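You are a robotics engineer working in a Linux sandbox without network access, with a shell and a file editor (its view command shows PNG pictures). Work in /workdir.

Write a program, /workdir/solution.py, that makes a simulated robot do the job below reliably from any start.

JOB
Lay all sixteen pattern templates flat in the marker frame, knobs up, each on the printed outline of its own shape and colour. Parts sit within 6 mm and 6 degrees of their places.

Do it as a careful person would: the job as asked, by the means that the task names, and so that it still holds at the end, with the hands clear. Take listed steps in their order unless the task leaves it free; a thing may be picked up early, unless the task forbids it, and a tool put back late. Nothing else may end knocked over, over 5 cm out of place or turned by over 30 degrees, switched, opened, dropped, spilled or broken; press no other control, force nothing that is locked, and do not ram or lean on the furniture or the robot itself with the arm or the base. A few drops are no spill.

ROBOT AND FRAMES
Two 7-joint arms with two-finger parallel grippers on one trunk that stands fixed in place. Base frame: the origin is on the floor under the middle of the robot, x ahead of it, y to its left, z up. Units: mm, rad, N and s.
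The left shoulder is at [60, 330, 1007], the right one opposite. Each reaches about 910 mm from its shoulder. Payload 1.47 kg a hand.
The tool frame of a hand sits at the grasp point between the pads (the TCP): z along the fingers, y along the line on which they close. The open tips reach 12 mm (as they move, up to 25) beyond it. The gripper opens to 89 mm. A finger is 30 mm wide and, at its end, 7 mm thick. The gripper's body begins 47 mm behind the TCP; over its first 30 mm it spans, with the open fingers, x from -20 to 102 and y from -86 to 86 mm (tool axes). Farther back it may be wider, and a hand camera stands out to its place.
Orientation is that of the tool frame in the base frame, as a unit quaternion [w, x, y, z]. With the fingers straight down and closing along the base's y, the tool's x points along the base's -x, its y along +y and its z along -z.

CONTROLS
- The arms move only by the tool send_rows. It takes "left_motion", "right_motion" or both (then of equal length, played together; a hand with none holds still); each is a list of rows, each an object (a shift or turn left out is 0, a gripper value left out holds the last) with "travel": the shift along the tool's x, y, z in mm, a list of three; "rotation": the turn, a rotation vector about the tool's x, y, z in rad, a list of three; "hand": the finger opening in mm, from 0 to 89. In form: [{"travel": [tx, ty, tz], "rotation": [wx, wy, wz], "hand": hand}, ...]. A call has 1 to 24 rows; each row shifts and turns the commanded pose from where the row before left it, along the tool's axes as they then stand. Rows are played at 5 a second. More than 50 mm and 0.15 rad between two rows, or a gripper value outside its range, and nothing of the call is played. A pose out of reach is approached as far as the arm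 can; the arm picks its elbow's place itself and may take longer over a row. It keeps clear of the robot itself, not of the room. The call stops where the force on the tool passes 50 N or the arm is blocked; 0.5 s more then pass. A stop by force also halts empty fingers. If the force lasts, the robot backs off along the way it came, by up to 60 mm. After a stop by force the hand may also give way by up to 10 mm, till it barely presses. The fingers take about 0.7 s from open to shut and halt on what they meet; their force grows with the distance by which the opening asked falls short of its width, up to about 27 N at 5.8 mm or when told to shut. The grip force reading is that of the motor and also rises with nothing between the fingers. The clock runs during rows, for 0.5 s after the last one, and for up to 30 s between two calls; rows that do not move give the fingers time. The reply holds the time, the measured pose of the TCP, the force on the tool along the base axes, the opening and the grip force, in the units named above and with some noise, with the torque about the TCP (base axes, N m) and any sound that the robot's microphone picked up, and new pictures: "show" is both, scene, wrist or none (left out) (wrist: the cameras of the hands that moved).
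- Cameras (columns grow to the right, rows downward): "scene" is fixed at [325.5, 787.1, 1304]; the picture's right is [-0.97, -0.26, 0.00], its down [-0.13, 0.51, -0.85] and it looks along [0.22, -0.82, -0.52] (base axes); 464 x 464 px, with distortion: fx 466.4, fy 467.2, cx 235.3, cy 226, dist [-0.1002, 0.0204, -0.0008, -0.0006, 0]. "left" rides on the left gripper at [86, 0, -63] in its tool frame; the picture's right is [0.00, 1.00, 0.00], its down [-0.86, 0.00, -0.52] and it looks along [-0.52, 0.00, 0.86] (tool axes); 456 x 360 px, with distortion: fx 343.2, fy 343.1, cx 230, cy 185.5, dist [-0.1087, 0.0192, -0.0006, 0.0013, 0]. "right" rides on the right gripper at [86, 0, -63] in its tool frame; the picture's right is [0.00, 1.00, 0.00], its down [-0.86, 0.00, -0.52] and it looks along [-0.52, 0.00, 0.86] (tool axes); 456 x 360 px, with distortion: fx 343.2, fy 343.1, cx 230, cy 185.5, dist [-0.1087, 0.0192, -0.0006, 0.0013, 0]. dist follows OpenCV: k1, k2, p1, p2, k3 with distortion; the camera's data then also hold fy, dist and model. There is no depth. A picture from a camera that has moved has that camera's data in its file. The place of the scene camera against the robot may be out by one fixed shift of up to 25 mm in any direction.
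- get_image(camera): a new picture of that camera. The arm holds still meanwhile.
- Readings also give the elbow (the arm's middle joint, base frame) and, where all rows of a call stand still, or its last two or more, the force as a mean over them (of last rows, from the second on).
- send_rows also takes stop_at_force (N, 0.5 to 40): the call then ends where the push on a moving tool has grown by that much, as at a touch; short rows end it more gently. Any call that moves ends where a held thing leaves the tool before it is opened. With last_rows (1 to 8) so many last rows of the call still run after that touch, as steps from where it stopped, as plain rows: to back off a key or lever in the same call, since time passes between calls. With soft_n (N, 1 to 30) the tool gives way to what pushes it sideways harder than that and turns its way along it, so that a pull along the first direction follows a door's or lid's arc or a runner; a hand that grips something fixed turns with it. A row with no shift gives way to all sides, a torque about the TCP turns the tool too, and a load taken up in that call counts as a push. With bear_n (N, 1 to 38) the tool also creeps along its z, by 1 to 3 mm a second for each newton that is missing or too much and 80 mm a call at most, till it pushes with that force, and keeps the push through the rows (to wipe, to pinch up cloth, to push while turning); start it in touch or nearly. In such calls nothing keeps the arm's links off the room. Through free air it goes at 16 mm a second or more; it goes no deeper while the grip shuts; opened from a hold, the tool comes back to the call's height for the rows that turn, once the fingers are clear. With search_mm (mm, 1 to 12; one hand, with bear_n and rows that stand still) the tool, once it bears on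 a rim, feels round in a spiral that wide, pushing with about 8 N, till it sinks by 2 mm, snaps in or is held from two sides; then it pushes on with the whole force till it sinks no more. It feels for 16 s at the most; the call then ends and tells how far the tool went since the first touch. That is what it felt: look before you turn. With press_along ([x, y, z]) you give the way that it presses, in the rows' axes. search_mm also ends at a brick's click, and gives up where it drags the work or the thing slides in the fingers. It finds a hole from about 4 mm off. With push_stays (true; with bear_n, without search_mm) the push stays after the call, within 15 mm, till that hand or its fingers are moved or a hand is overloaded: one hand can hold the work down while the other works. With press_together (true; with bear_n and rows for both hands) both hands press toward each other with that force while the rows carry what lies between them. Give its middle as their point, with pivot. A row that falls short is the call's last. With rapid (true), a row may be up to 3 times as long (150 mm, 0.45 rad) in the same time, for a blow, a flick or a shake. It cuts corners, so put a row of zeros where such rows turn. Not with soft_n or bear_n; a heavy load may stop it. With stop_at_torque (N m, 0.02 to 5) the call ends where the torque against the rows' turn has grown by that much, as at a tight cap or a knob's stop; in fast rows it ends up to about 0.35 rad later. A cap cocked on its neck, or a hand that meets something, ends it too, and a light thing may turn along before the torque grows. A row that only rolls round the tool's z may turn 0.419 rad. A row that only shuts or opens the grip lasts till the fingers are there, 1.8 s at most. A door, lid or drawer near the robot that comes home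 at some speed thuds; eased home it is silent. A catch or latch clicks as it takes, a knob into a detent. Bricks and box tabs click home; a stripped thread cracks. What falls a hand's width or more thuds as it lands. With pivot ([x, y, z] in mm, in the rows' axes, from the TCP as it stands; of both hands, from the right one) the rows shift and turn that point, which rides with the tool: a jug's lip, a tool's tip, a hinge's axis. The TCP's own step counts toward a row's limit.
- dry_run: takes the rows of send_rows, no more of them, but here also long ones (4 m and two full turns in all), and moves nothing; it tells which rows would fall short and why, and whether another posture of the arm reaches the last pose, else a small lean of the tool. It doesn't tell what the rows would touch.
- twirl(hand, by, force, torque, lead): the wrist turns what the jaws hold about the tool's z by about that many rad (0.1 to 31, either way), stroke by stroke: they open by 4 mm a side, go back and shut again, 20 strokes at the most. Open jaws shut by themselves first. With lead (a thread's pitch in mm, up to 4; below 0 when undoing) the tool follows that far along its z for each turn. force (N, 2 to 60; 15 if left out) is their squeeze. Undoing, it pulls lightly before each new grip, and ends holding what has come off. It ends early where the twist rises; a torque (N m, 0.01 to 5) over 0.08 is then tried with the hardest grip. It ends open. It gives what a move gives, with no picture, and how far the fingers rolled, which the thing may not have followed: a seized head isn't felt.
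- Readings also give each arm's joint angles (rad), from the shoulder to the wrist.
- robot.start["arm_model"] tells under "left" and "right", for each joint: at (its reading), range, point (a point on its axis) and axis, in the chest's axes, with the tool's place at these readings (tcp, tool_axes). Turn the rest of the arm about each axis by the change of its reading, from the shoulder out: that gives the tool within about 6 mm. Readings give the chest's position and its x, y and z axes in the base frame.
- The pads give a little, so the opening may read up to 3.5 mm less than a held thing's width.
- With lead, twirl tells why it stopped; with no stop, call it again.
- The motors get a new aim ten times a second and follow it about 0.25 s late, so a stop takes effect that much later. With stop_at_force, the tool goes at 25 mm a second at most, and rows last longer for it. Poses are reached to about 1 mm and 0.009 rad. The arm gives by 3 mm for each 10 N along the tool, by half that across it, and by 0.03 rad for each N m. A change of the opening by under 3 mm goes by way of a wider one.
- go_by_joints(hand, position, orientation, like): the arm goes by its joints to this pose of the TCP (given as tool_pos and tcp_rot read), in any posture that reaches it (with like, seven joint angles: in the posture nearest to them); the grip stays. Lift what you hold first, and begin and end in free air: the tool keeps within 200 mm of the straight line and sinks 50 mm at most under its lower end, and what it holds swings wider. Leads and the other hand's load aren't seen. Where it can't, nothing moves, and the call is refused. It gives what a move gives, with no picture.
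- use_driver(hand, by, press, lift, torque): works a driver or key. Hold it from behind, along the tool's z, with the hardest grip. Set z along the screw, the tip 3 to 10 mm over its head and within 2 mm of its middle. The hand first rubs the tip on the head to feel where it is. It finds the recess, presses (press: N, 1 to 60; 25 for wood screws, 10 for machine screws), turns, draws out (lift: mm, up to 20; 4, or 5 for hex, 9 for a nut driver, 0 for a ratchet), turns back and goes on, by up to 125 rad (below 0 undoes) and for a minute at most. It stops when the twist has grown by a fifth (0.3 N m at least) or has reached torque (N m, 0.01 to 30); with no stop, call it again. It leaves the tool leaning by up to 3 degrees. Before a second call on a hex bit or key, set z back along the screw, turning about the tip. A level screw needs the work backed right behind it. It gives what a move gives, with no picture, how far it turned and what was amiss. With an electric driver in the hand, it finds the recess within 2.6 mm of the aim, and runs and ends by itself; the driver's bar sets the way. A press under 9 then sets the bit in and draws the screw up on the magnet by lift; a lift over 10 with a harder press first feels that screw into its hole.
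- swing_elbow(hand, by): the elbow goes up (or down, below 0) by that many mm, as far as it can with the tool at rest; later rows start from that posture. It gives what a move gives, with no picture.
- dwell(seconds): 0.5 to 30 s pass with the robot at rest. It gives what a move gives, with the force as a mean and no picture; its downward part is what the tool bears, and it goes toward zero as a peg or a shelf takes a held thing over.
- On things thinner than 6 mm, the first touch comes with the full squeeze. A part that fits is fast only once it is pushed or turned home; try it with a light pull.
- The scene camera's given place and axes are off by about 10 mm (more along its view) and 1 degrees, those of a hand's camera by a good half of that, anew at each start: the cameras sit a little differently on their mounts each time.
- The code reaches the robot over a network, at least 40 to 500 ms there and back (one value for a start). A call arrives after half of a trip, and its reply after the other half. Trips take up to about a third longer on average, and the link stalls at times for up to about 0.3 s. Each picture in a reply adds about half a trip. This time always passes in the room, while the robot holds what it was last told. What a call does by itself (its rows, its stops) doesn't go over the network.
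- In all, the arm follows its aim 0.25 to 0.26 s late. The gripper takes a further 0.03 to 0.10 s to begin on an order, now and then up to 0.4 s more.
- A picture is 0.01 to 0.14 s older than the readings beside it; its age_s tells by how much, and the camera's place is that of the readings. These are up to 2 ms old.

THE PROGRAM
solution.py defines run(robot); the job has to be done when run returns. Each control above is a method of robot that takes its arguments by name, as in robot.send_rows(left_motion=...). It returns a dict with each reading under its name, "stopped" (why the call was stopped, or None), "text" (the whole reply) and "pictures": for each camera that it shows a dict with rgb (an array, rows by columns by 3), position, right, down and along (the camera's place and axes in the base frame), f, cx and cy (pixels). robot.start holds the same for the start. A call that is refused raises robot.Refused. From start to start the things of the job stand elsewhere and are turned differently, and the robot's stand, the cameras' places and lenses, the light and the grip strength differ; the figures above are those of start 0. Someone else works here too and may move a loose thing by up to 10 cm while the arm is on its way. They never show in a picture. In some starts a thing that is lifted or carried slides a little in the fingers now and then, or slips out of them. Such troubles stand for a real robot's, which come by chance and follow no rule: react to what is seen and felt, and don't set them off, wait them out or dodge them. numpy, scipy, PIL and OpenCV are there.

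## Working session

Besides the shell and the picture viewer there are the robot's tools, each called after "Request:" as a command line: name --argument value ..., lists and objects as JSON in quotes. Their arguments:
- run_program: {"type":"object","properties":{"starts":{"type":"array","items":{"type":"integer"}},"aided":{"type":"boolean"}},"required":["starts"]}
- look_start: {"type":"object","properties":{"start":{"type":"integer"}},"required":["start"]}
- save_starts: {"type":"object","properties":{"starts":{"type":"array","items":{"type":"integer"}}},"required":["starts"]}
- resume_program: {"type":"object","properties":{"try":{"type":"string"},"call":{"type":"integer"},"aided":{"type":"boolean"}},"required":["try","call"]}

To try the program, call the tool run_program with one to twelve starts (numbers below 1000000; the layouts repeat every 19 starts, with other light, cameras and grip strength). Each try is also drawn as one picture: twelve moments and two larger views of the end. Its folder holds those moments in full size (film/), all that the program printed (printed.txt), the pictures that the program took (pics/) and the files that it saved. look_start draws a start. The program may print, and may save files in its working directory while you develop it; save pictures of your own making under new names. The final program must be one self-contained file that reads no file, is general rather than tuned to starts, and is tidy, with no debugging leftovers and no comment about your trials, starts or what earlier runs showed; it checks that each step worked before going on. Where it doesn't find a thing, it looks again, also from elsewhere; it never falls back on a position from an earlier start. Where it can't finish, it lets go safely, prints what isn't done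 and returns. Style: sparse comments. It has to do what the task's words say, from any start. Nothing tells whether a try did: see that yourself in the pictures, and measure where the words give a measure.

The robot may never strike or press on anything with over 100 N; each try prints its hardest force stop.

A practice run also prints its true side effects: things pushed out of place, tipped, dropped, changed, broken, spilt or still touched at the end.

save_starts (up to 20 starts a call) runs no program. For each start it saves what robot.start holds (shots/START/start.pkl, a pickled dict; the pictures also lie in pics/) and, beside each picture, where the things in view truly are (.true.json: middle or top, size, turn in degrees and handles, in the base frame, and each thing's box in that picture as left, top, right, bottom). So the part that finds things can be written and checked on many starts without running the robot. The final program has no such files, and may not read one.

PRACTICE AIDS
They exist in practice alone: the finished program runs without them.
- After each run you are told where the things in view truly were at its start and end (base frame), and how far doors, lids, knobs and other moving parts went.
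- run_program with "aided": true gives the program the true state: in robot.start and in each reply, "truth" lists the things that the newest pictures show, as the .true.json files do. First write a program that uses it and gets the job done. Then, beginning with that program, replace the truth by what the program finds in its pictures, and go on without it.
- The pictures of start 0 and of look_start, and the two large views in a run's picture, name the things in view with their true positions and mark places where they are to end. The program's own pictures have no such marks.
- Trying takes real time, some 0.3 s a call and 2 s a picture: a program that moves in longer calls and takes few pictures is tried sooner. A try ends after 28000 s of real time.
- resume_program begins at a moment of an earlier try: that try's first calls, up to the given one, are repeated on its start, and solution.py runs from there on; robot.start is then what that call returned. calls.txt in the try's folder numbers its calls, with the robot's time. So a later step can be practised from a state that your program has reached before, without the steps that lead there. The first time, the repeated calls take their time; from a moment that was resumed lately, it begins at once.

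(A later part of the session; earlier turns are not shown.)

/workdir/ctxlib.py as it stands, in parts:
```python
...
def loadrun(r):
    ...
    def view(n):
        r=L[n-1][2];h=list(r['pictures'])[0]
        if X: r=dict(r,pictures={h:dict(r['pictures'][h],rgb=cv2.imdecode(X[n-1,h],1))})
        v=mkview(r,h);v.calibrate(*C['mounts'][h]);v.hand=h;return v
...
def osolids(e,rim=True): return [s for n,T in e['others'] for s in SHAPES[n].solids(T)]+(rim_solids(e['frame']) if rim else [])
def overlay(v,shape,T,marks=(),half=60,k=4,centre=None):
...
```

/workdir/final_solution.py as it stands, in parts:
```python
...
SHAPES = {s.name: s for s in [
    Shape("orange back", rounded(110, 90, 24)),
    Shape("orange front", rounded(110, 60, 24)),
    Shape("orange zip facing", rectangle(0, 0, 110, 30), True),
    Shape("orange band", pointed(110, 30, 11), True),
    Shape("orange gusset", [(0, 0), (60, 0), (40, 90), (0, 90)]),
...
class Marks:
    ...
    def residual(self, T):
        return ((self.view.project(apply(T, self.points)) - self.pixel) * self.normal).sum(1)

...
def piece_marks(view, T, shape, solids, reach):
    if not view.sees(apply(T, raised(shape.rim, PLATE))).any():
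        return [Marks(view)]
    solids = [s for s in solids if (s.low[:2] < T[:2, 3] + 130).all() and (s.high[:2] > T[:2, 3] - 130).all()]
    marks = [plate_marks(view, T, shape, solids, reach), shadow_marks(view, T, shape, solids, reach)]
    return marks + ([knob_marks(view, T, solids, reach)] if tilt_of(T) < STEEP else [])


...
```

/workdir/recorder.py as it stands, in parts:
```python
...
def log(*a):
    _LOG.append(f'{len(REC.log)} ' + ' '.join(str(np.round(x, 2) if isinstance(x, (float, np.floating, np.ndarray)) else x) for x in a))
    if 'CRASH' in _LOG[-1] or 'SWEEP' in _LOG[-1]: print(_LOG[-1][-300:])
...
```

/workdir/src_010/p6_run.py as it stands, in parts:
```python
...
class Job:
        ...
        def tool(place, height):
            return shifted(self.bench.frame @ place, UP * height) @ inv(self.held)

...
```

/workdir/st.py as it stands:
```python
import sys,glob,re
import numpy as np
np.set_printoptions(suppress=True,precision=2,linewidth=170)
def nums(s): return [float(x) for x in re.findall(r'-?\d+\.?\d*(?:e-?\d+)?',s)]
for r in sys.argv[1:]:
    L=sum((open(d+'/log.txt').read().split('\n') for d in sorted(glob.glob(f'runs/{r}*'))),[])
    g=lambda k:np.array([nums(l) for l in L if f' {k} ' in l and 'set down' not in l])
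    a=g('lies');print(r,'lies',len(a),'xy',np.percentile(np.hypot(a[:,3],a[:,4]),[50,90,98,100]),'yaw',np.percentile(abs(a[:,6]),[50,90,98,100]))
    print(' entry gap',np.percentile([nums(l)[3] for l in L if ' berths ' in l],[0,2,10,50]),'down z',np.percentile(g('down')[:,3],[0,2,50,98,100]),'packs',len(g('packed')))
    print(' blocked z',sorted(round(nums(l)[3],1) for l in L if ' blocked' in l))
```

Request:
run_program --starts '[34,35,36,37,38,42,43,46,1073,52345]'

```text
start 34: the program ran to its end; ended at 726 s after 427 calls; force stops 0; side effects: none; picture: runs/020_start34/film.png
truly, at the start (base frame, mm): marker frame middle [567.0, -36.0, 758.0], turned -91.0 degrees; orange back template middle [733.0, 325.0, 763.0], turned -179.0 degrees; orange front template middle [728.0, -291.0, 763.0], turned 178.0 degrees; orange zip facing template middle [393.0, -319.0, 760.0], turned -85.0 degrees; orange band template middle [462.0, 176.0, 763.0], turned 165.0 degrees; teal zip facing template middle [431.0, 315.0, 763.0], turned -79.0 degrees; teal back template middle [738.0, -467.0, 763.0], turned -71.0 degrees; teal front template middle [573.0, 366.0, 763.0], turned -53.0 degrees; teal flap template middle [613.0, -275.0, 763.0], turned -91.0 degrees; teal band template middle [744.0, 77.0, 763.0], turned -127.0 degrees; orange gusset template middle [513.0, 262.0, 763.0], turned 86.0 degrees; orange gusset template middle [578.0, -517.0, 758.0], turned -72.0 degrees; orange flap template middle [509.0, -299.0, 763.0], turned 67.0 degrees; teal gusset template middle [397.0, -472.0, 763.0], turned 136.0 degrees; teal gusset template middle [728.0, 420.0, 758.0], turned 105.0 degrees; orange tab template middle [618.0, 180.0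, 763.0], turned -76.0 degrees
truly, at the end (base frame, mm): marker frame middle [567.0, -36.0, 758.0], turned -91.0 degrees; orange back template middle [629.0, 58.0, 771.0], turned -91.0 degrees; orange front template middle [553.0, 60.0, 771.0], turned 89.0 degrees; orange zip facing template middle [507.0, 61.0, 771.0], turned -91.0 degrees; orange band template middle [478.0, 62.0, 771.0], turned 89.0 degrees; teal zip facing template middle [659.0, -43.0, 771.0], turned -91.0 degrees; teal back template middle [611.0, -42.0, 771.0], turned 89.0 degrees; teal front template middle [549.0, -40.0, 771.0], turned -91.0 degrees; teal flap template middle [504.0, -39.0, 771.0], turned -91.0 degrees; teal band template middle [473.0, -40.0, 771.0], turned 89.0 degrees; orange gusset template middle [625.0, -158.0, 771.0], turned 89.0 degrees; orange gusset template middle [626.0, -119.0, 771.0], turned -91.0 degrees; orange flap template middle [556.0, -137.0, 771.0], turned -91.0 degrees; teal gusset template middle [496.0, -131.0, 771.0], turned 89.0 degrees; teal gusset template middle [497.0, -106.0, 771.0], turned -91.0 degrees; orange tab template middle [476.0, -167.0, 771.0], turned 89.0 degrees
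All sixteen templates lie flat on their outlines.
427 calls real 994 s

start 35: the program ran to its end; ended at 945 s after 440 calls; force stops 0; side effects: none; picture: runs/020_start35/film.png
truly, at the start (base frame, mm): marker frame middle [515.0, -4.0, 758.0], turned -93.0 degrees; orange back template middle [681.0, 422.0, 763.0], turned 26.0 degrees; orange front template middle [693.0, -210.0, 762.0], turned -76.0 degrees; orange zip facing template middle [469.0, -460.0, 761.0], turned 92.0 degrees; orange band template middle [484.0, 218.0, 763.0], turned 158.0 degrees; teal zip facing template middle [609.0, 247.0, 763.0], turned -85.0 degrees; teal back template middle [643.0, -362.0, 763.0], turned 89.0 degrees; teal front template middle [703.0, -93.0, 762.0], turned -176.0 degrees; teal flap template middle [492.0, -269.0, 763.0], turned -15.0 degrees; teal band template middle [362.0, 416.0, 756.0], turned 93.0 degrees; orange gusset template middle [518.0, 310.0, 763.0], turned 70.0 degrees; orange gusset template middle [378.0, -466.0, 759.0], turned 19.0 degrees; orange flap template middle [530.0, -375.0, 763.0], turned -93.0 degrees; teal gusset template middle [352.0, -352.0, 763.0], turned -128.0 degrees; teal gusset template middle [376.0, 288.0, 763.0], turned 118.0 degrees; orange tab template middle [471.0, 415.0, 763.0], turned -87.0 degrees
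truly, at the end (base frame, mm): marker frame middle [515.0, -4.0, 758.0], turned -93.0 degrees; orange back template middle [581.0, 89.0, 771.0], turned -93.0 degrees; orange front template middle [505.0, 93.0, 771.0], turned 87.0 degrees; orange zip facing template middle [458.0, 95.0, 771.0], turned 87.0 degrees; orange band template middle [429.0, 97.0, 771.0], turned -93.0 degrees; teal zip facing template middle [608.0, -13.0, 771.0], turned 87.0 degrees; teal back template middle [560.0, -11.0, 771.0], turned 87.0 degrees; teal front template middle [498.0, -8.0, 771.0], turned -92.0 degrees; teal flap template middle [453.0, -5.0, 771.0], turned -93.0 degrees; teal band template middle [422.0, -3.0, 771.0], turned 87.0 degrees; orange gusset template middle [572.0, -89.0, 771.0], turned -93.0 degrees; orange gusset template middle [570.0, -128.0, 771.0], turned 87.0 degrees; orange flap template middle [502.0, -104.0, 771.0], turned -93.0 degrees; teal gusset template middle [443.0, -72.0, 771.0], turned -93.0 degrees; teal gusset template middle [442.0, -97.0, 771.0], turned 87.0 degrees; orange tab template middle [458.0, -134.0, 771.0], turned -93.0 degrees
Trying again with the teal zip facing: the fingers missed the template.
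All sixteen templates lie flat on their outlines.
440 calls real 1192 s

start 36: the program ran to its end; ended at 1051 s after 458 calls; force stops 0; side effects: none; picture: runs/020_start36/film.png
truly, at the start (base frame, mm): marker frame middle [508.0, -17.0, 758.0], turned -90.0 degrees; orange back template middle [685.0, 245.0, 763.0], turned 93.0 degrees; orange front template middle [642.0, -262.0, 763.0], turned -90.0 degrees; orange zip facing template middle [529.0, -361.0, 763.0], turned 154.0 degrees; orange band template middle [435.0, 188.0, 763.0], turned 0.0 degrees; teal zip facing template middle [371.0, 442.0, 751.0], turned -169.0 degrees; teal back template middle [658.0, -400.0, 763.0], turned -66.0 degrees; teal front template middle [696.0, 67.0, 762.0], turned -118.0 degrees; teal flap template middle [560.0, -255.0, 763.0], turned -90.0 degrees; teal band template middle [459.0, 401.0, 763.0], turned -83.0 degrees; orange gusset template middle [495.0, 265.0, 763.0], turned -90.0 degrees; orange gusset template middle [473.0, -259.0, 763.0], turned 20.0 degrees; orange flap template middle [389.0, -332.0, 763.0], turned -98.0 degrees; teal gusset template middle [449.0, -496.0, 751.0], turned -66.0 degrees; teal gusset template middle [526.0, 396.0, 763.0], turned 160.0 degrees; orange tab template middle [388.0, 341.0, 763.0], turned 36.0 degrees
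truly, at the end (base frame, mm): marker frame middle [508.0, -17.0, 758.0], turned -90.0 degrees; orange back template middle [569.0, 79.0, 771.0], turned -90.0 degrees; orange front template middle [492.0, 79.0, 771.0], turned 90.0 degrees; orange zip facing template middle [446.0, 79.0, 771.0], turned -90.0 degrees; orange band template middle [417.0, 79.0, 771.0], turned -90.0 degrees; teal zip facing template middle [601.0, -21.0, 771.0], turned -90.0 degrees; teal back template middle [553.0, -22.0, 771.0], turned 90.0 degrees; teal front template middle [491.0, -22.0, 771.0], turned -90.0 degrees; teal flap template middle [446.0, -22.0, 771.0], turned -90.0 degrees; teal band template middle [415.0, -22.0, 771.0], turned -90.0 degrees; orange gusset template middle [569.0, -138.0, 771.0], turned 90.0 degrees; orange gusset template middle [569.0, -99.0, 771.0], turned -90.0 degrees; orange flap template middle [500.0, -118.0, 771.0], turned -90.0 degrees; teal gusset template middle [439.0, -113.0, 771.0], turned 90.0 degrees; teal gusset template middle [440.0, -87.0, 771.0], turned -90.0 degrees; orange tab template middle [421.0, -150.0, 771.0], turned 90.0 degrees
Trying again with the orange flap: stopped in row 1 (left hand): the held thing left the tool; the commanded pose is now the measured one.
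Trying again with the teal band: the fingers missed the template.
All sixteen templates lie flat on their outlines.
458 calls real 1275 s

start 37: the program ran to its end; ended at 883 s after 519 calls; force stops 0; side effects: none; picture: runs/020_start37/film.png
truly, at the start (base frame, mm): marker frame middle [661.0, -69.0, 758.0], turned 4.0 degrees; orange back template middle [825.0, 302.0, 763.0], turned 74.0 degrees; orange front template middle [836.0, -337.0, 763.0], turned -176.0 degrees; orange zip facing template middle [596.0, -595.0, 751.0], turned 4.0 degrees; orange band template middle [585.0, 88.0, 763.0], turned 0.0 degrees; teal zip facing template middle [562.0, 312.0, 763.0], turned -180.0 degrees; teal back template middle [621.0, -488.0, 763.0], turned -129.0 degrees; teal front template middle [845.0, 112.0, 763.0], turned 179.0 degrees; teal flap template middle [666.0, -361.0, 763.0], turned -4.0 degrees; teal band template middle [732.0, 125.0, 763.0], turned -90.0 degrees; orange gusset template middle [596.0, 153.0, 763.0], turned -95.0 degrees; orange gusset template middle [867.0, -508.0, 758.0], turned -177.0 degrees; orange flap template middle [525.0, -299.0, 763.0], turned -138.0 degrees; teal gusset template middle [730.0, -249.0, 763.0], turned -113.0 degrees; teal gusset template middle [663.0, 330.0, 762.0], turned -71.0 degrees; orange tab template middle [488.0, 237.0, 759.0], turned -80.0 degrees
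truly, at the end (base frame, mm): marker frame middle [661.0, -69.0, 758.0], turned 4.0 degrees; orange back template middle [561.0, -15.0, 771.0], turned 4.0 degrees; orange front template middle [566.0, -91.0, 771.0], turned -176.0 degrees; orange zip facing template middle [570.0, -138.0, 771.0], turned -176.0 degrees; orange band template middle [572.0, -167.0, 771.0], turned 4.0 degrees; teal zip facing template middle [660.0, 24.0, 771.0], turned -176.0 degrees; teal back template middle [663.0, -24.0, 771.0], turned -176.0 degrees; teal front template middle [668.0, -86.0, 771.0], turned 4.0 degrees; teal flap template middle [671.0, -130.0, 771.0], turned 4.0 degrees; teal band template middle [672.0, -161.0, 771.0], turned -176.0 degrees; orange gusset template middle [777.0, 1.0, 771.0], turned -176.0 degrees; orange gusset template middle [738.0, -2.0, 771.0], turned 4.0 degrees; orange flap template middle [763.0, -69.0, 771.0], turned 4.0 degrees; teal gusset template middle [763.0, -130.0, 771.0], turned -176.0 degrees; teal gusset template middle [737.0, -132.0, 771.0], turned 4.0 degrees; orange tab template middle [797.0, -108.0, 771.0], turned 4.0 degrees
Trying again with the orange tab: the template was not seen in the fingers.
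All sixteen templates lie flat on their outlines.
519 calls real 1175 s

start 38: the program ran to its end; ended at 769 s after 450 calls; force stops 0; side effects: none; picture: runs/020_start38/film.png
truly, at the start (base frame, mm): marker frame middle [604.0, -65.0, 758.0], turned -91.0 degrees; orange back template middle [728.0, 298.0, 763.0], turned -1.0 degrees; orange front template middle [646.0, -453.0, 763.0], turned 86.0 degrees; orange zip facing template middle [505.0, -495.0, 763.0], turned 176.0 degrees; orange band template middle [436.0, 36.0, 759.0], turned -85.0 degrees; teal zip facing template middle [468.0, 333.0, 763.0], turned -173.0 degrees; teal back template middle [759.0, -493.0, 763.0], turned -179.0 degrees; teal front template middle [812.0, 2.0, 757.0], turned -93.0 degrees; teal flap template middle [651.0, -304.0, 763.0], turned -91.0 degrees; teal band template middle [489.0, 208.0, 763.0], turned -21.0 degrees; orange gusset template middle [631.0, 163.0, 763.0], turned -94.0 degrees; orange gusset template middle [550.0, -352.0, 763.0], turned 13.0 degrees; orange flap template middle [494.0, -553.0, 751.0], turned 0.0 degrees; teal gusset template middle [795.0, -411.0, 760.0], turned 66.0 degrees; teal gusset template middle [616.0, 397.0, 758.0], turned 56.0 degrees; orange tab template middle [783.0, 206.0, 763.0], turned 28.0 degrees
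truly, at the end (base frame, mm): marker frame middle [604.0, -65.0, 758.0], turned -91.0 degrees; orange back template middle [666.0, 30.0, 771.0], turned -91.0 degrees; orange front template middle [591.0, 31.0, 771.0], turned 89.0 degrees; orange zip facing template middle [544.0, 32.0, 771.0], turned -91.0 degrees; orange band template middle [515.0, 33.0, 771.0], turned 89.0 degrees; teal zip facing template middle [696.0, -73.0, 771.0], turned 88.0 degrees; teal back template middle [648.0, -70.0, 771.0], turned 88.0 degrees; teal front template middle [587.0, -70.0, 771.0], turned -91.0 degrees; teal flap template middle [542.0, -69.0, 771.0], turned -91.0 degrees; teal band template middle [511.0, -69.0, 771.0], turned 89.0 degrees; orange gusset template middle [662.0, -187.0, 771.0], turned 89.0 degrees; orange gusset template middle [663.0, -148.0, 771.0], turned -91.0 degrees; orange flap template middle [594.0, -166.0, 771.0], turned -91.0 degrees; teal gusset template middle [534.0, -134.0, 771.0], turned -91.0 degrees; teal gusset template middle [533.0, -161.0, 771.0], turned 89.0 degrees; orange tab template middle [551.0, -197.0, 771.0], turned -91.0 degrees
All sixteen templates lie flat on their outlines.
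450 calls real 1072 s

start 42: the program ran to its end; ended at 812 s after 460 calls; force stops 0; side effects: none; picture: runs/020_start42/film.png
truly, at the start (base frame, mm): marker frame middle [615.0, -32.0, 758.0], turned -93.0 degrees; orange back template middle [632.0, 340.0, 763.0], turned 0.0 degrees; orange front template middle [644.0, -271.0, 763.0], turned -90.0 degrees; orange zip facing template middle [359.0, -122.0, 763.0], turned -61.0 degrees; orange band template middle [423.0, 145.0, 763.0], turned 177.0 degrees; teal zip facing template middle [399.0, 449.0, 758.0], turned -94.0 degrees; teal back template middle [613.0, -423.0, 763.0], turned -4.0 degrees; teal front template middle [488.0, 251.0, 763.0], turned -17.0 degrees; teal flap template middle [493.0, -362.0, 763.0], turned 38.0 degrees; teal band template middle [664.0, 201.0, 763.0], turned 128.0 degrees; orange gusset template middle [410.0, 19.0, 763.0], turned 158.0 degrees; orange gusset template middle [484.0, -259.0, 763.0], turned 0.0 degrees; orange flap template middle [486.0, -514.0, 751.0], turned 134.0 degrees; teal gusset template middle [723.0, -410.0, 751.0], turned -20.0 degrees; teal gusset template middle [570.0, 451.0, 751.0], turned 80.0 degrees; orange tab template middle [387.0, 305.0, 763.0], turned 70.0 degrees
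truly, at the end (base frame, mm): marker frame middle [613.0, -33.0, 758.0], turned -93.0 degrees; orange back template middle [680.0, 59.0, 771.0], turned -93.0 degrees; orange front template middle [603.0, 63.0, 771.0], turned 86.0 degrees; orange zip facing template middle [557.0, 66.0, 771.0], turned -94.0 degrees; orange band template middle [528.0, 68.0, 771.0], turned 87.0 degrees; teal zip facing template middle [705.0, -43.0, 771.0], turned 86.0 degrees; teal back template middle [656.0, -41.0, 771.0], turned 87.0 degrees; teal front template middle [596.0, -36.0, 771.0], turned -93.0 degrees; teal flap template middle [551.0, -34.0, 771.0], turned -93.0 degrees; teal band template middle [520.0, -32.0, 771.0], turned -93.0 degrees; orange gusset template middle [667.0, -157.0, 771.0], turned 87.0 degrees; orange gusset template middle [669.0, -118.0, 771.0], turned -93.0 degrees; orange flap template middle [599.0, -134.0, 771.0], turned -93.0 degrees; teal gusset template middle [541.0, -100.0, 771.0], turned -93.0 degrees; teal gusset template middle [539.0, -126.0, 771.0], turned 86.0 degrees; orange tab template middle [518.0, -161.0, 771.0], turned 87.0 degrees
Trying again with the orange tab: the template does not lie on its outline.
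All sixteen templates lie flat on their outlines.
460 calls real 1096 s

start 43: the program ran to its end; ended at 962 s after 503 calls; force stops 0; side effects: none; picture: runs/020_start43/film.png
truly, at the start (base frame, mm): marker frame middle [660.0, -125.0, 758.0], turned -4.0 degrees; orange back template middle [786.0, 279.0, 763.0], turned 102.0 degrees; orange front template middle [740.0, -338.0, 763.0], turned -89.0 degrees; orange zip facing template middle [444.0, -462.0, 762.0], turned -106.0 degrees; orange band template middle [600.0, 103.0, 763.0], turned 92.0 degrees; teal zip facing template middle [456.0, 350.0, 762.0], turned 127.0 degrees; teal back template middle [732.0, -469.0, 763.0], turned -89.0 degrees; teal front template middle [761.0, 68.0, 763.0], turned 180.0 degrees; teal flap template middle [764.0, -556.0, 751.0], turned 173.0 degrees; teal band template middle [666.0, 122.0, 763.0], turned -85.0 degrees; orange gusset template middle [524.0, 190.0, 763.0], turned -156.0 degrees; orange gusset template middle [516.0, -324.0, 763.0], turned -69.0 degrees; orange flap template middle [642.0, -465.0, 763.0], turned -89.0 degrees; teal gusset template middle [547.0, -434.0, 763.0], turned -89.0 degrees; teal gusset template middle [667.0, 258.0, 763.0], turned 8.0 degrees; orange tab template middle [630.0, 356.0, 759.0], turned 94.0 degrees
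truly, at the end (base frame, mm): marker frame middle [660.0, -125.0, 758.0], turned -4.0 degrees; orange back template middle [568.0, -58.0, 771.0], turned -4.0 degrees; orange front template middle [563.0, -134.0, 771.0], turned 176.0 degrees; orange zip facing template middle [560.0, -181.0, 771.0], turned -4.0 degrees; orange band template middle [558.0, -209.0, 771.0], turned 176.0 degrees; teal zip facing template middle [671.0, -33.0, 771.0], turned -4.0 degrees; teal back template middle [668.0, -81.0, 771.0], turned 176.0 degrees; teal front template middle [663.0, -143.0, 771.0], turned -4.0 degrees; teal flap template middle [660.0, -187.0, 771.0], turned -4.0 degrees; teal band template middle [658.0, -218.0, 771.0], turned 176.0 degrees; orange gusset template middle [784.0, -73.0, 771.0], turned 176.0 degrees; orange gusset template middle [745.0, -70.0, 771.0], turned -4.0 degrees; orange flap template middle [760.0, -140.0, 771.0], turned -4.0 degrees; teal gusset template middle [752.0, -200.0, 771.0], turned 176.0 degrees; teal gusset template middle [726.0, -198.0, 771.0], turned -4.0 degrees; orange tab template middle [789.0, -185.0, 771.0], turned -4.0 degrees
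Trying again with the teal band: the template was not seen in the fingers.
All sixteen templates lie flat on their outlines.
503 calls real 1238 s

start 46: the program ran to its end; ended at 948 s after 463 calls; force stops 0; side effects: none; picture: runs/020_start46/film.png
truly, at the start (base frame, mm): marker frame middle [678.0, -73.0, 758.0], turned -91.0 degrees; orange back template middle [798.0, 258.0, 763.0], turned -85.0 degrees; orange front template middle [844.0, -276.0, 763.0], turned 91.0 degrees; orange zip facing template middle [739.0, -456.0, 763.0], turned 140.0 degrees; orange band template middle [610.0, 134.0, 763.0], turned -1.0 degrees; teal zip facing template middle [543.0, 222.0, 763.0], turned 115.0 degrees; teal back template middle [656.0, -562.0, 751.0], turned -84.0 degrees; teal front template middle [841.0, 148.0, 763.0], turned -2.0 degrees; teal flap template middle [724.0, -312.0, 763.0], turned -91.0 degrees; teal band template middle [726.0, 123.0, 763.0], turned 8.0 degrees; orange gusset template middle [652.0, 217.0, 763.0], turned 138.0 degrees; orange gusset template middle [649.0, -331.0, 763.0], turned -9.0 degrees; orange flap template middle [549.0, -559.0, 757.0], turned 88.0 degrees; teal gusset template middle [863.0, -407.0, 759.0], turned -23.0 degrees; teal gusset template middle [685.0, 404.0, 751.0], turned 60.0 degrees; orange tab template middle [564.0, 400.0, 751.0], turned -107.0 degrees
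truly, at the end (base frame, mm): marker frame middle [678.0, -73.0, 758.0], turned -91.0 degrees; orange back template middle [741.0, 22.0, 771.0], turned -91.0 degrees; orange front template middle [665.0, 23.0, 771.0], turned 89.0 degrees; orange zip facing template middle [618.0, 25.0, 771.0], turned 89.0 degrees; orange band template middle [589.0, 25.0, 771.0], turned 89.0 degrees; teal zip facing template middle [770.0, -80.0, 771.0], turned 89.0 degrees; teal back template middle [722.0, -79.0, 771.0], turned 89.0 degrees; teal front template middle [661.0, -76.0, 771.0], turned -92.0 degrees; teal flap template middle [616.0, -76.0, 771.0], turned -91.0 degrees; teal band template middle [585.0, -76.0, 771.0], turned 89.0 degrees; orange gusset template middle [736.0, -156.0, 771.0], turned -91.0 degrees; orange gusset template middle [736.0, -195.0, 771.0], turned 89.0 degrees; orange flap template middle [667.0, -174.0, 771.0], turned -91.0 degrees; teal gusset template middle [607.0, -143.0, 771.0], turned -91.0 degrees; teal gusset template middle [607.0, -168.0, 771.0], turned 89.0 degrees; orange tab template middle [624.0, -205.0, 771.0], turned -91.0 degrees
All sixteen templates lie flat on their outlines.
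463 calls real 1190 s

start 1073: the program ran to its end; ended at 764 s after 431 calls; force stops 0; side effects: none; picture: runs/020_start1073/film.png
truly, at the start (base frame, mm): marker frame middle [499.0, 18.0, 758.0], turned -89.0 degrees; orange back template middle [652.0, 479.0, 761.0], turned 153.0 degrees; orange front template middle [647.0, -393.0, 763.0], turned -80.0 degrees; orange zip facing template middle [480.0, -345.0, 763.0], turned -9.0 degrees; orange band template middle [727.0, 188.0, 751.0], turned 89.0 degrees; teal zip facing template middle [341.0, 263.0, 763.0], turned 103.0 degrees; teal back template middle [412.0, -476.0, 757.0], turned 67.0 degrees; teal front template middle [636.0, 265.0, 763.0], turned -89.0 degrees; teal flap template middle [670.0, -69.0, 763.0], turned 81.0 degrees; teal band template middle [367.0, 406.0, 763.0], turned -66.0 degrees; orange gusset template middle [466.0, 284.0, 763.0], turned -76.0 degrees; orange gusset template middle [662.0, -229.0, 763.0], turned -32.0 degrees; orange flap template middle [544.0, -473.0, 757.0], turned 67.0 degrees; teal gusset template middle [368.0, -226.0, 763.0], turned 18.0 degrees; teal gusset template middle [544.0, 452.0, 763.0], turned 14.0 degrees; orange tab template middle [557.0, 324.0, 763.0], turned -99.0 degrees
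truly, at the end (base frame, mm): marker frame middle [500.0, 18.0, 758.0], turned -89.0 degrees; orange back template middle [559.0, 115.0, 771.0], turned -89.0 degrees; orange front template middle [483.0, 114.0, 771.0], turned 91.0 degrees; orange zip facing template middle [436.0, 114.0, 771.0], turned -89.0 degrees; orange band template middle [407.0, 113.0, 771.0], turned 91.0 degrees; teal zip facing template middle [592.0, 15.0, 771.0], turned 91.0 degrees; teal back template middle [543.0, 14.0, 771.0], turned 90.0 degrees; teal front template middle [482.0, 13.0, 771.0], turned -89.0 degrees; teal flap template middle [438.0, 13.0, 771.0], turned -89.0 degrees; teal band template middle [407.0, 12.0, 771.0], turned -89.0 degrees; orange gusset template middle [562.0, -63.0, 771.0], turned -89.0 degrees; orange gusset template middle [562.0, -102.0, 771.0], turned 91.0 degrees; orange flap template middle [493.0, -82.0, 771.0], turned -89.0 degrees; teal gusset template middle [432.0, -53.0, 771.0], turned -89.0 degrees; teal gusset template middle [432.0, -80.0, 771.0], turned 91.0 degrees; orange tab template middle [451.0, -115.0, 771.0], turned -89.0 degrees
All sixteen templates lie flat on their outlines.
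431 calls real 1025 s

start 52345: the program ran to its end; ended at 893 s after 456 calls; force stops 0; side effects: none; picture: runs/020_start52345/film.png
truly, at the start (base frame, mm): marker frame middle [604.0, -65.0, 758.0], turned -91.0 degrees; orange back template middle [728.0, 298.0, 763.0], turned -1.0 degrees; orange front template middle [646.0, -453.0, 763.0], turned 86.0 degrees; orange zip facing template middle [505.0, -495.0, 763.0], turned 176.0 degrees; orange band template middle [436.0, 36.0, 759.0], turned -85.0 degrees; teal zip facing template middle [468.0, 333.0, 763.0], turned -173.0 degrees; teal back template middle [759.0, -493.0, 763.0], turned -179.0 degrees; teal front template middle [812.0, 2.0, 757.0], turned -93.0 degrees; teal flap template middle [651.0, -304.0, 763.0], turned -91.0 degrees; teal band template middle [489.0, 208.0, 763.0], turned -21.0 degrees; orange gusset template middle [631.0, 163.0, 763.0], turned -94.0 degrees; orange gusset template middle [550.0, -352.0, 763.0], turned 13.0 degrees; orange flap template middle [494.0, -553.0, 751.0], turned 0.0 degrees; teal gusset template middle [795.0, -411.0, 760.0], turned 66.0 degrees; teal gusset template middle [616.0, 397.0, 758.0], turned 56.0 degrees; orange tab template middle [783.0, 206.0, 763.0], turned 28.0 degrees
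truly, at the end (base frame, mm): marker frame middle [604.0, -65.0, 758.0], turned -91.0 degrees; orange back template middle [666.0, 30.0, 771.0], turned -91.0 degrees; orange front template middle [590.0, 31.0, 771.0], turned 89.0 degrees; orange zip facing template middle [543.0, 32.0, 771.0], turned -91.0 degrees; orange band template middle [514.0, 33.0, 771.0], turned 89.0 degrees; teal zip facing template middle [696.0, -72.0, 771.0], turned 88.0 degrees; teal back template middle [648.0, -70.0, 771.0], turned 89.0 degrees; teal front template middle [586.0, -70.0, 771.0], turned -91.0 degrees; teal flap template middle [541.0, -69.0, 771.0], turned -91.0 degrees; teal band template middle [510.0, -68.0, 771.0], turned 89.0 degrees; orange gusset template middle [662.0, -187.0, 771.0], turned 89.0 degrees; orange gusset template middle [663.0, -148.0, 771.0], turned -91.0 degrees; orange flap template middle [594.0, -166.0, 771.0], turned -91.0 degrees; teal gusset template middle [534.0, -135.0, 771.0], turned -91.0 degrees; teal gusset template middle [533.0, -161.0, 771.0], turned 89.0 degrees; orange tab template middle [550.0, -197.0, 771.0], turned -91.0 degrees
All sixteen templates lie flat on their outlines.
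456 calls real 1160 s
```

```bash
cd /workdir; ls runs | grep 020; python lg.py 020 | grep -v unknown | cut -c1-125; python st.py 020
```

```text
020_start1073
020_start34
020_start35
020_start36
020_start37
020_start38
020_start42
020_start43
020_start46
020_start52345
== runs/020_start1073 ['real 1025 s cpu 38']
31 calibration [499.27  18.41 759.73] 0.25 [5, 5]
found 16
88 orange band left slot 1 lean 50.0 cost 3.6
395 teal front left slot 15 lean 10.0 cost 0.3
== runs/020_start34 ['real 994 s cpu 40']
31 calibration [566.32 -36.03 760.35] 0.21 [5, 5]
found 16
390 teal front left slot 15 lean 10.0 cost 0.3
== runs/020_start35 ['real 1192 s cpu 40']
31 calibration [515.13  -3.5  760.29] 0.26 [4, 5]
found 16
134 orange front right slot 3 lean 50.0 cost 3.67
303 teal zip facing left slot 11 lean 10.0 cost 0.3
     312 TROUBLE: the fingers missed the template
     321 found teal zip facing [529.13 289.5 752.28] 99.14 0.0 0.72
403 teal front right slot 15 lean 50.0 cost 3.71
== runs/020_start36 ['real 1275 s cpu 46']
31 calibration [507.9  -16.75 759.97] 0.23 [5, 4]
found 16
211 orange tab right slot 7 lean 50.0 cost 2.73
     236 lies 47 49 [ 0.75 0.12 -0. ] -2.47
264 teal gusset left slot 9 lean 10.0 cost 0.3
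     277 grip 12 54 0
     277 slip 55 56 [-0.23 0.09 -2.3 ] [ 0. -0.04 -0.08]
284 orange flap left slot 10 lean 20.0 cost 0.0
     294 STOPPED stopped in row 1 (left hand): the held thing left the tool; the commanded pose is now the measured one
     294 TROUBLE: stopped in row 1 (left hand): the held thing left the tool; the commanded pose is now the measured one
     303 found orange flap [ 388.54 -331.35 751.97] 81.74 0.0 0.5
303 orange flap right slot 10 lean 10.0 cost 0.18
     314 grip 18 37 3
     314 slip 38 39 [-0.13 -0.02 -2.41] [ 0.01 -0.17 0.07]
344 teal band left slot 12 lean 10.0 cost 0.0
     351 TROUBLE: the fingers missed the template
     360 found teal band [382.71 363.89 751.97] -77.33 0.0 0.73
422 teal front right slot 15 lean 50.0 cost 4.41
== runs/020_start37 ['real 1175 s cpu 46']
31 calibration [660.87 -68.84 760.08] 0.23 [5, 5]
found 16
180 orange gusset right slot [ 620.   -256.    752.08] lean 60.0 cost 8.57
     197 set down [-0.22 1.42 -0.39]
246 orange tab right slot 7 lean 30.0 cost 0.2
     258 TROUBLE: the template was not seen in the fingers
     258 grip 11 20 0
     258 slip 11 20 [-0.16 0.01 -0. ] [-0. -0. 0.32]
     264 set down [-0.26 0.85 -0.52]
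     276 found orange tab [529.72 239.65 752.08] 105.08 0.0 0.56
283 orange tab right slot 7 lean 40.0 cost 1.16
     296 grip 7 17 0
     296 slip 13 18 [-0.53 -0.02 3.04] [-0.01 -0.48 -1.21]
399 teal band right slot 12 lean 30.0 cost 0.2
     408 hold 22 42 [-0.05 0.03 -0. ] [ 0.01 0. -0.42]
468 teal front left slot [605.   104.   752.08] lean 50.0 cost 5.8
     481 set down [ 0.72 0.78 -0.37]
== runs/020_start38 ['real 1072 s cpu 47']
31 calibration [603.57 -65.03 760.18] 0.2 [5, 4]
found 16
68 orange back left slot 0 lean 10.0 cost 0.0
     79 grip 18 98 2
     79 slip 97 99 [ 0.23 0. -3.5 ] [-0.12 0.74 4.07]
150 orange gusset right slot 4 lean 20.0 cost 0.0
     162 grip 12 75 0
     162 slip 75 75 [-2.08 0.14 -2.81] [ 0.13 2.45 -0.13]
173 orange gusset right slot 5 lean 10.0 cost 0.0
     185 grip 24 79 0
     185 slip 77 79 [0.04 0.07 0.23] [-0.03 0.12 5.14]
265 teal gusset right slot 9 lean 50.0 cost 4.72
333 teal band right slot 12 lean 10.0 cost 0.0
     345 grip 6 36 0
     345 slip 37 38 [-0.08 -0. -3.62] [-0. -0. -0.]
396 teal front right slot [540.11 170.36 752.18] lean 60.0 cost 7.01
     408 set down [ 0.26 0.19 -0.08]
411 teal front right slot 15 lean 20.0 cost 0.12
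== runs/020_start42 ['real 1096 s cpu 40']
33 calibration [614.51 -32.42 759.95] 0.28 [5, 5]
found 16
69 orange back left slot 0 lean 10.0 cost 0.0
     80 grip 21 98 1
     80 slip 95 99 [-0.01 -0.02 -1.85] [ 0.16 0.92 -4.25]
195 orange tab right slot 6 lean 30.0 cost 0.21
     219 lies 46 46 [-0.94 2.09 -0. ] -7.66
     219 TROUBLE: the template does not lie on its outline
     227 found orange tab [ 519.3 -159.97 759.95] -101.23 0.0 0.53
292 teal gusset right slot 9 lean 50.0 cost 2.64
404 teal back right slot 14 lean 10.0 cost 0.0
     418 grip 22 53 2
     418 slip 49 61 [ 0.43 -0.04 -0.44] [0.13 0.14 2.21]
425 teal front right slot 15 lean 20.0 cost 0.0
     436 grip 11 26 3
     436 slip 20 25 [ 0.62 -0.06 0.08] [ 0.01 0.57 -2.94]
== runs/020_start43 ['real 1238 s cpu 49']
31 calibration [ 659.66 -125.36  760.24] 0.21 [5, 5]
found 16
214 orange tab left slot [562.87  35.56 752.24] lean 10.0 cost 3.5
     229 set down [-0.25 -0.79 0.26]
282 teal gusset right slot 9 lean 40.0 cost 2.2
     292 hold 21 41 [-0. 0.05 -0. ] [-0. -0.01 -0.03]
328 teal zip facing left slot 11 lean 10.0 cost 0.3
     341 grip 25 48 0
     341 slip 43 48 [-0.08 0.04 -1.46] [ 0.02 -0.04 0.01]
349 teal band left slot 12 lean 30.0 cost 0.2
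     356 hold 19 37 [ 0.28 -0.14 -0. ] [-0.01 -0. 1.01]
     361 TROUBLE: the template was not seen in the fingers
     361 grip 19 37 1
     361 slip 21 37 [-0.01 0.29 1.18] [-0.01 -2.24 0.43]
     367 set down [-0.81 -0.75 -0.1 ]
     378 found teal band [666.26 156.01 752.24] -75.97 0.0 0.38
     385 laid orange back [ 1.04 -0.7 -0.41] 2.1 121 121
     385 laid teal gusset [ 1.19 -0.84 0.19] 3.03 153 153
454 teal front right slot [592.6   65.82 752.24] lean 30.0 cost 3.2
     466 set down [-0.06 0.85 0.1 ]
469 teal front right slot 15 lean 10.0 cost 0.01
== runs/020_start46 ['real 1190 s cpu 46']
31 calibration [677.53 -72.76 760.07] 0.2 [5, 5]
found 16
173 orange gusset right slot [ 646.37 -101.6   760.07] lean 30.0 cost 3.2
     186 set down [0.3 0.23 0. ]
272 teal gusset right slot [ 631.33 -101.01  760.07] lean 72.0 cost 11.24
     276 place 306 328 0.71 [ 0.37 -0.04 -0.37] 28.26
     285 set down [ 0.45 -0.13 -0.14]
423 teal front left slot 15 lean 40.0 cost 1.04
== runs/020_start52345 ['real 1160 s cpu 45']
31 calibration [603.73 -65.13 760.21] 0.2 [5, 5]
found 16
216 orange tab left slot 7 lean 30.0 cost 0.36
     231 grip 10 18 0
     231 slip 14 19 [ 0. 0.02 -0.9 ] [-0. -0.07 2.06]
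269 teal gusset right slot 9 lean 50.0 cost 4.85
403 teal front right slot [540.11 170.36 752.21] lean 60.0 cost 7.02
     415 set down [0.19 0.18 0.39]
418 teal front right slot 15 lean 20.0 cost 0.12
020 lies 161 xy [0.28 0.72 1.14 2.29] yaw [0.1  0.49 1.11 7.66]
 entry gap [1.61 1.79 2.15 2.46] down z [-1.1  -0.42 -0.02  0.46  0.77] packs 207
 blocked z []
```

```bash
cd /workdir && cat > t30.py <<'EOF'
from ctxlib import *
ims=[]
for a in sys.argv[1:]:
    r,n=a.split(':');L,C,view=loadrun(r);n=int(n)
    g=[e for e in C['ctx'] if e['kind']=='check_grip' and e['n']>=n][0]
    p=[e for e in C['ctx'] if e['kind']=='pick' and e['n']<g['n']][-1]
    k=[i+1 for i in range(p['n'],p['n1']) if L[i][2]['pictures']][-1]
    sh=SHAPES[g['shape']];col=[]
    for v,H,so in((view(k),p['held'],osolids(p)),(view(g['n']),g['held'],osolids(g,False))):
        T=v.tool@H;m=piece_marks(v,T,sh,so,1.2)
        print(a,[(len(x.points),x.tried) for x in m],np.concatenate([x.residual(T) for x in m]).round(1))
        col.append(overlay(v,sh,T,m,half=75,k=3))
    ims.append(np.vstack(col))
cv2.imwrite('v/a.png',np.hstack(ims)[...,::-1])
EOF
python t30.py 020_start43:360 020_start37:257 020_start42:200 019_start30:215; awk '$1>=195 && $1<=219' runs/020_start42/log.txt | cut -c1-120;  awk '$1>=213 && $1<=236' runs/019_start30/log.txt | cut -c1-120
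```

```text
020_start43:360 [(14, 27), (0, 0), (8, 10)] [-0.3 -0.  -0.   0.3 -0.2  0.3  0.3 -0.   0.1  0.3  0.2  0.1 -0.  -0.2 -0.2 -4.2 -0.3  0.1  1.2  1.1  1.9  1.1]
020_start43:360 [(25, 25), (0, 0), (5, 10)] [ 1.9  1.3  1.3 -0.5 -0.6 -0.8 -0.5 -1.4 -1.5 -1.8 -1.1 -2.5 -1.3 -3.  -2.7 -2.8 -2.8 -0.5 -0.8 -0.8 -0.7  1.6  1.3  1.1  0.5 -0.6 -0.2  1.7  1.5  0.5]
020_start37:257 [(10, 10), (0, 0), (9, 10)] [-0.1 -0.1 -0.2 -0.6 -0.7 -0.3 -0.2 -0.1 -0.5 -0.4  0.1 -0.   0.1  0.4  0.3  0.1 -0.2 -0.1  0.3]
020_start37:257 [(6, 9), (0, 0), (5, 10)] [-1.  -0.9 -1.5 -1.8 -2.3 -0.5  0.2  1.1  0.9  0.4  0. ]
020_start42:200 [(9, 9), (0, 0), (7, 9)] [ 0.1 -0.1 -0.3  0.3 -0.   0.3  0.6  0.6  0.7  1.1  0.7  0.3 -0.4 -0.1 -0.1  0.1]
020_start42:200 [(9, 9), (0, 0), (9, 9)] [-0.5 -0.8 -0.5 -0.2 -0.  -0.2  0.  -0.1 -0.2  0.5  0.7  0.4 -0.4  0.4  0.   0.1  0.1  0.6]
019_start30:215 [(12, 12), (0, 0), (11, 11)] [-0.1 -0.6  0.7  1.2  1.8  2.   1.9  2.2  1.6  0.4 -0.2  0.2  1.6  0.8  0.3  0.2  0.6  1.1  0.9  0.8  0.7  1.   0.5]
019_start30:215 [(12, 12), (0, 0), (11, 11)] [ 2.3 -1.2 -2.9 -1.6 -0.2 -4.3 -3.9 -2.6 -1.5 -4.3 -3.2  0.4  1.1  0.8  0.4  0.2  0.2  0.5 -0.8 -0.6 -0.5 -0.5 -0.7]
195    frame 305 308 [ 0.21 -0.25] 0.0
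195    lies 55 57 [-0.11 -0.02 -0.  ] -0.01
195 orange tab right slot 6 lean 30.0 cost 0.21
198    place 226 227 0.96 [-0.04 -0.01 -0.97] 0.33
202    gripped 14.0 [-0.04 -0.26 -0.18]
202    hold 16 18 [-0.01 -0.22 -0.  ] [-0.   -0.    0.19]
206    grip 18 18 0
206    slip 18 18 [-0.01 -0.    0.  ] [-0.   -0.    0.49]
206    slip 18 18 [-0.04 -0.01  0.16] [-0.01 -0.06  0.46]
206    slip 18 18 [-0.07 -0.06  0.35] [-0.03 -0.49  0.32]
206    frame 193 203 [-0.    0.05] 0.05
206    berths [-1.5  1.5] 2.5 [ 0.9 -0.9] 0.1
211    over [-1.15 -0.35  7.2 ] [-0.08 -0.08 -0.25] [-0.4 -0.2  0.5]
212    down [ 0.21 -0.08 -0.01] [ 0.03 -0.04 -0.44] [0.4 0.5 1.6]
213    packed [-1.26  1.35  1.19] [0.54 0.23 0.1 ] [ 5.   2.9 -0.3]
214    packed [-0.6   0.13  1.74] [-0.14  0.38  0.34] [5.9 5.8 0.1]
215    packed [-0.51  0.25  1.29] [0.33 0.09 0.17] [5.  4.5 2. ]
216    packed [-0.79  0.12  1.19] [ 0.28  0.05 -0.08] [6.3 5.6 1.5]
219    frame 236 239 [-1.15 -0.6 ] -0.22
219    lies 46 46 [-0.94  2.09 -0.  ] -7.66
219   TROUBLE: the template does not lie on its outline
213    frame 197 199 [ 0.2  -0.01] 0.04
213    lies 42 42 [ 0.11  0.27 -0.  ] 0.25
213 orange tab left slot 7 lean 10.0 cost 0.3
217    place 218 223 0.9 [ 0.02 -0.05 -0.03] 17.33
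221    gripped 14.1 [-0.17 -0.33 -0.32]
221    hold 22 23 [ 0.52  0.28 -0.07] [-0.01 -0.28 -0.32]
226    grip 18 23 0
226    slip 18 20 [ 0.12 -0.04  0.01] [0.   0.   2.33]
226    slip 18 20 [-0.02 -0.04  0.39] [ 0.01 -0.01  2.53]
226    slip 20 20 [-0.61 -0.22  1.75] [ 0.   -2.03  7.64]
226    frame 154 171 [-0.4  -0.25] 0.04
226    berths [-1.5  0.9] 2.5 [ 0.9 -1.5] 0.1
228    over [-0.19 -0.08  8.88] [-0.03  0.02  0.15] [ 0.9  0.5 -0.8]
229    down [ 0.32 -0.67  0.18] [-0.03  0.02  0.15] [ 0.2 -1.   1.2]
230    packed [-0.96  0.26 -0.13] [-0.23 -0.14  0.03] [2.  1.4 0.6]
231    packed [-1.22  0.4   0.69] [ 0.18 -0.35 -0.36] [ 1.7  3.1 -0.2]
232    packed [-1.14  0.38  0.19] [0.08 0.05 0.15] [1.8 6.  1.3]
233    packed [-0.82  0.33 -0.02] [-0.   -0.09  0.14] [1.1 7.7 0.9]
236    frame 229 241 [0.17 0.02] -0.02
236    lies 51 51 [ 0.88 -0.39 -0.  ] 8.88
236   TROUBLE: the template does not lie on its outline
```

View /workdir/v/a.png

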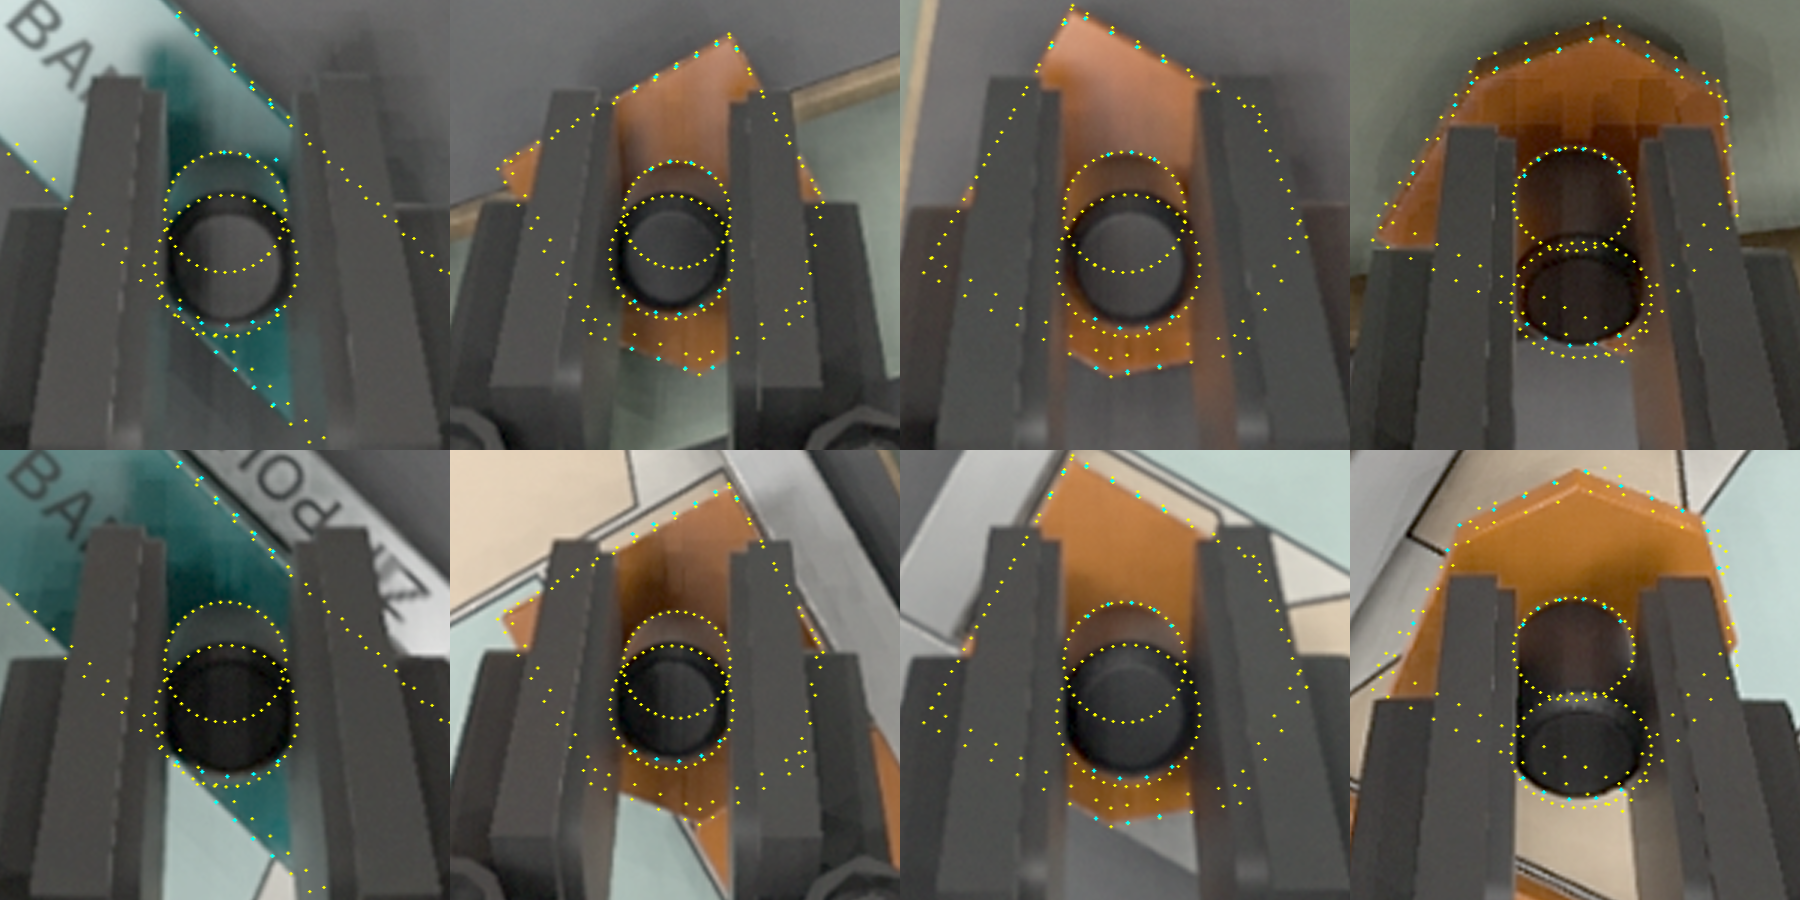

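```bash
cd /workdir && cat > t31.py <<'EOF'
import glob,re,numpy as np
np.set_printoptions(suppress=True,precision=1,linewidth=170)
def nums(s): return [float(x) for x in re.findall(r'-?\d+\.?\d*(?:e-?\d+)?',s)]
seqs=[]
for d in sorted(glob.glob('runs/01[89]*')+glob.glob('runs/020*')):
    cur=[]
    for l in open(d+'/log.txt'):
        if ' packed ' in l: n=nums(l);cur.append((np.hypot(n[1],n[2]),np.hypot(n[7],n[8])))
        elif ' frame ' in l: fr=nums(l)
        elif ' lies ' in l: n=nums(l);seqs.append((d,np.array(cur),np.hypot(n[3],n[4]),n[6],np.hypot(fr[3],fr[4])));cur=[]
print(len(seqs),np.bincount([len(s[1]) for s in seqs]))
print('first force',np.percentile([s[1][0,1] for s in seqs],[50,80,90,95,99,100]))
for s in seqs:
    if s[1][:,1].max()>4 and len(s[1])>1: print(s[0][5:],'off',s[1][:,0],'F',s[1][:,1],'lies',round(s[2],1),s[3],'frame',round(s[4],1))
EOF
python t31.py
```

```text
386 [  0 295  73  10   8]
first force [1.1 1.9 2.5 2.9 3.5 5.8]
018_start21 off [0.9 0.8 0.8 0.5] F [1.5 3.9 4.4 6. ] lies 0.3 -0.02 frame 0.1
018_start23 off [0.7 0.8 0.9 0.7] F [1.  3.2 3.1 5.9] lies 0.5 0.48 frame 0.3
018_start24 off [0.8 0.5 0.8] F [0.6 2.6 4.5] lies 0.6 0.05 frame 0.4
018_start25 off [0.7 0.5 0.5 0.3] F [2.5 4.4 4.4 5.2] lies 0.1 0.06 frame 0.5
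019_start27 off [0.4 0.4 0.1] F [1.4 2.8 4.7] lies 0.3 0.43 frame 0.6
019_start27 off [1.2 1. ] F [3.5 4.1] lies 0.8 0.3 frame 0.4
019_start28 off [0.8 0.6] F [2.6 4.7] lies 0.3 -0.03 frame 0.2
019_start30 off [1.  1.3 1.2 0.9] F [2.4 3.5 6.3 7.8] lies 1.0 8.88 frame 0.2
019_start30 off [0.9 0.7 0.7] F [0.3 2.9 4.6] lies 0.5 -0.34 frame 0.2
019_start31 off [0.5 0.8 0.6] F [1.9 4.4 4.6] lies 0.5 0.1 frame 0.2
019_start33 off [0.6 0.5 0.4 0.3] F [0.6 3.5 2.7 5.2] lies 0.1 0.07 frame 0.2
020_start34 off [0.6 0.6 0.6] F [0.4 3.9 5.2] lies 0.4 -0.68 frame 0.2
020_start36 off [0.9 0.8 0.8 0.7] F [2.5 4.1 5.2 6.5] lies 0.8 -2.47 frame 0.5
020_start38 off [0.6 0.5 0.4] F [2.7 3.4 5. ] lies 0.1 0.39 frame 0.2
020_start42 off [1.8 0.6 0.6 0.8] F [5.8 8.3 6.7 8.4] lies 2.3 -7.66 frame 1.3
020_start43 off [0.5 0.6 0.5] F [1.  1.8 5.2] lies 0.0 -0.01 frame 0.3
020_start46 off [0.6 0.9] F [2.2 4.6] lies 0.4 -0.05 frame 0.3
020_start52345 off [0.5 0.5 0.5 0.6] F [1.7 3.9 4.2 6.1] lies 0.4 -0.09 frame 0.2
```

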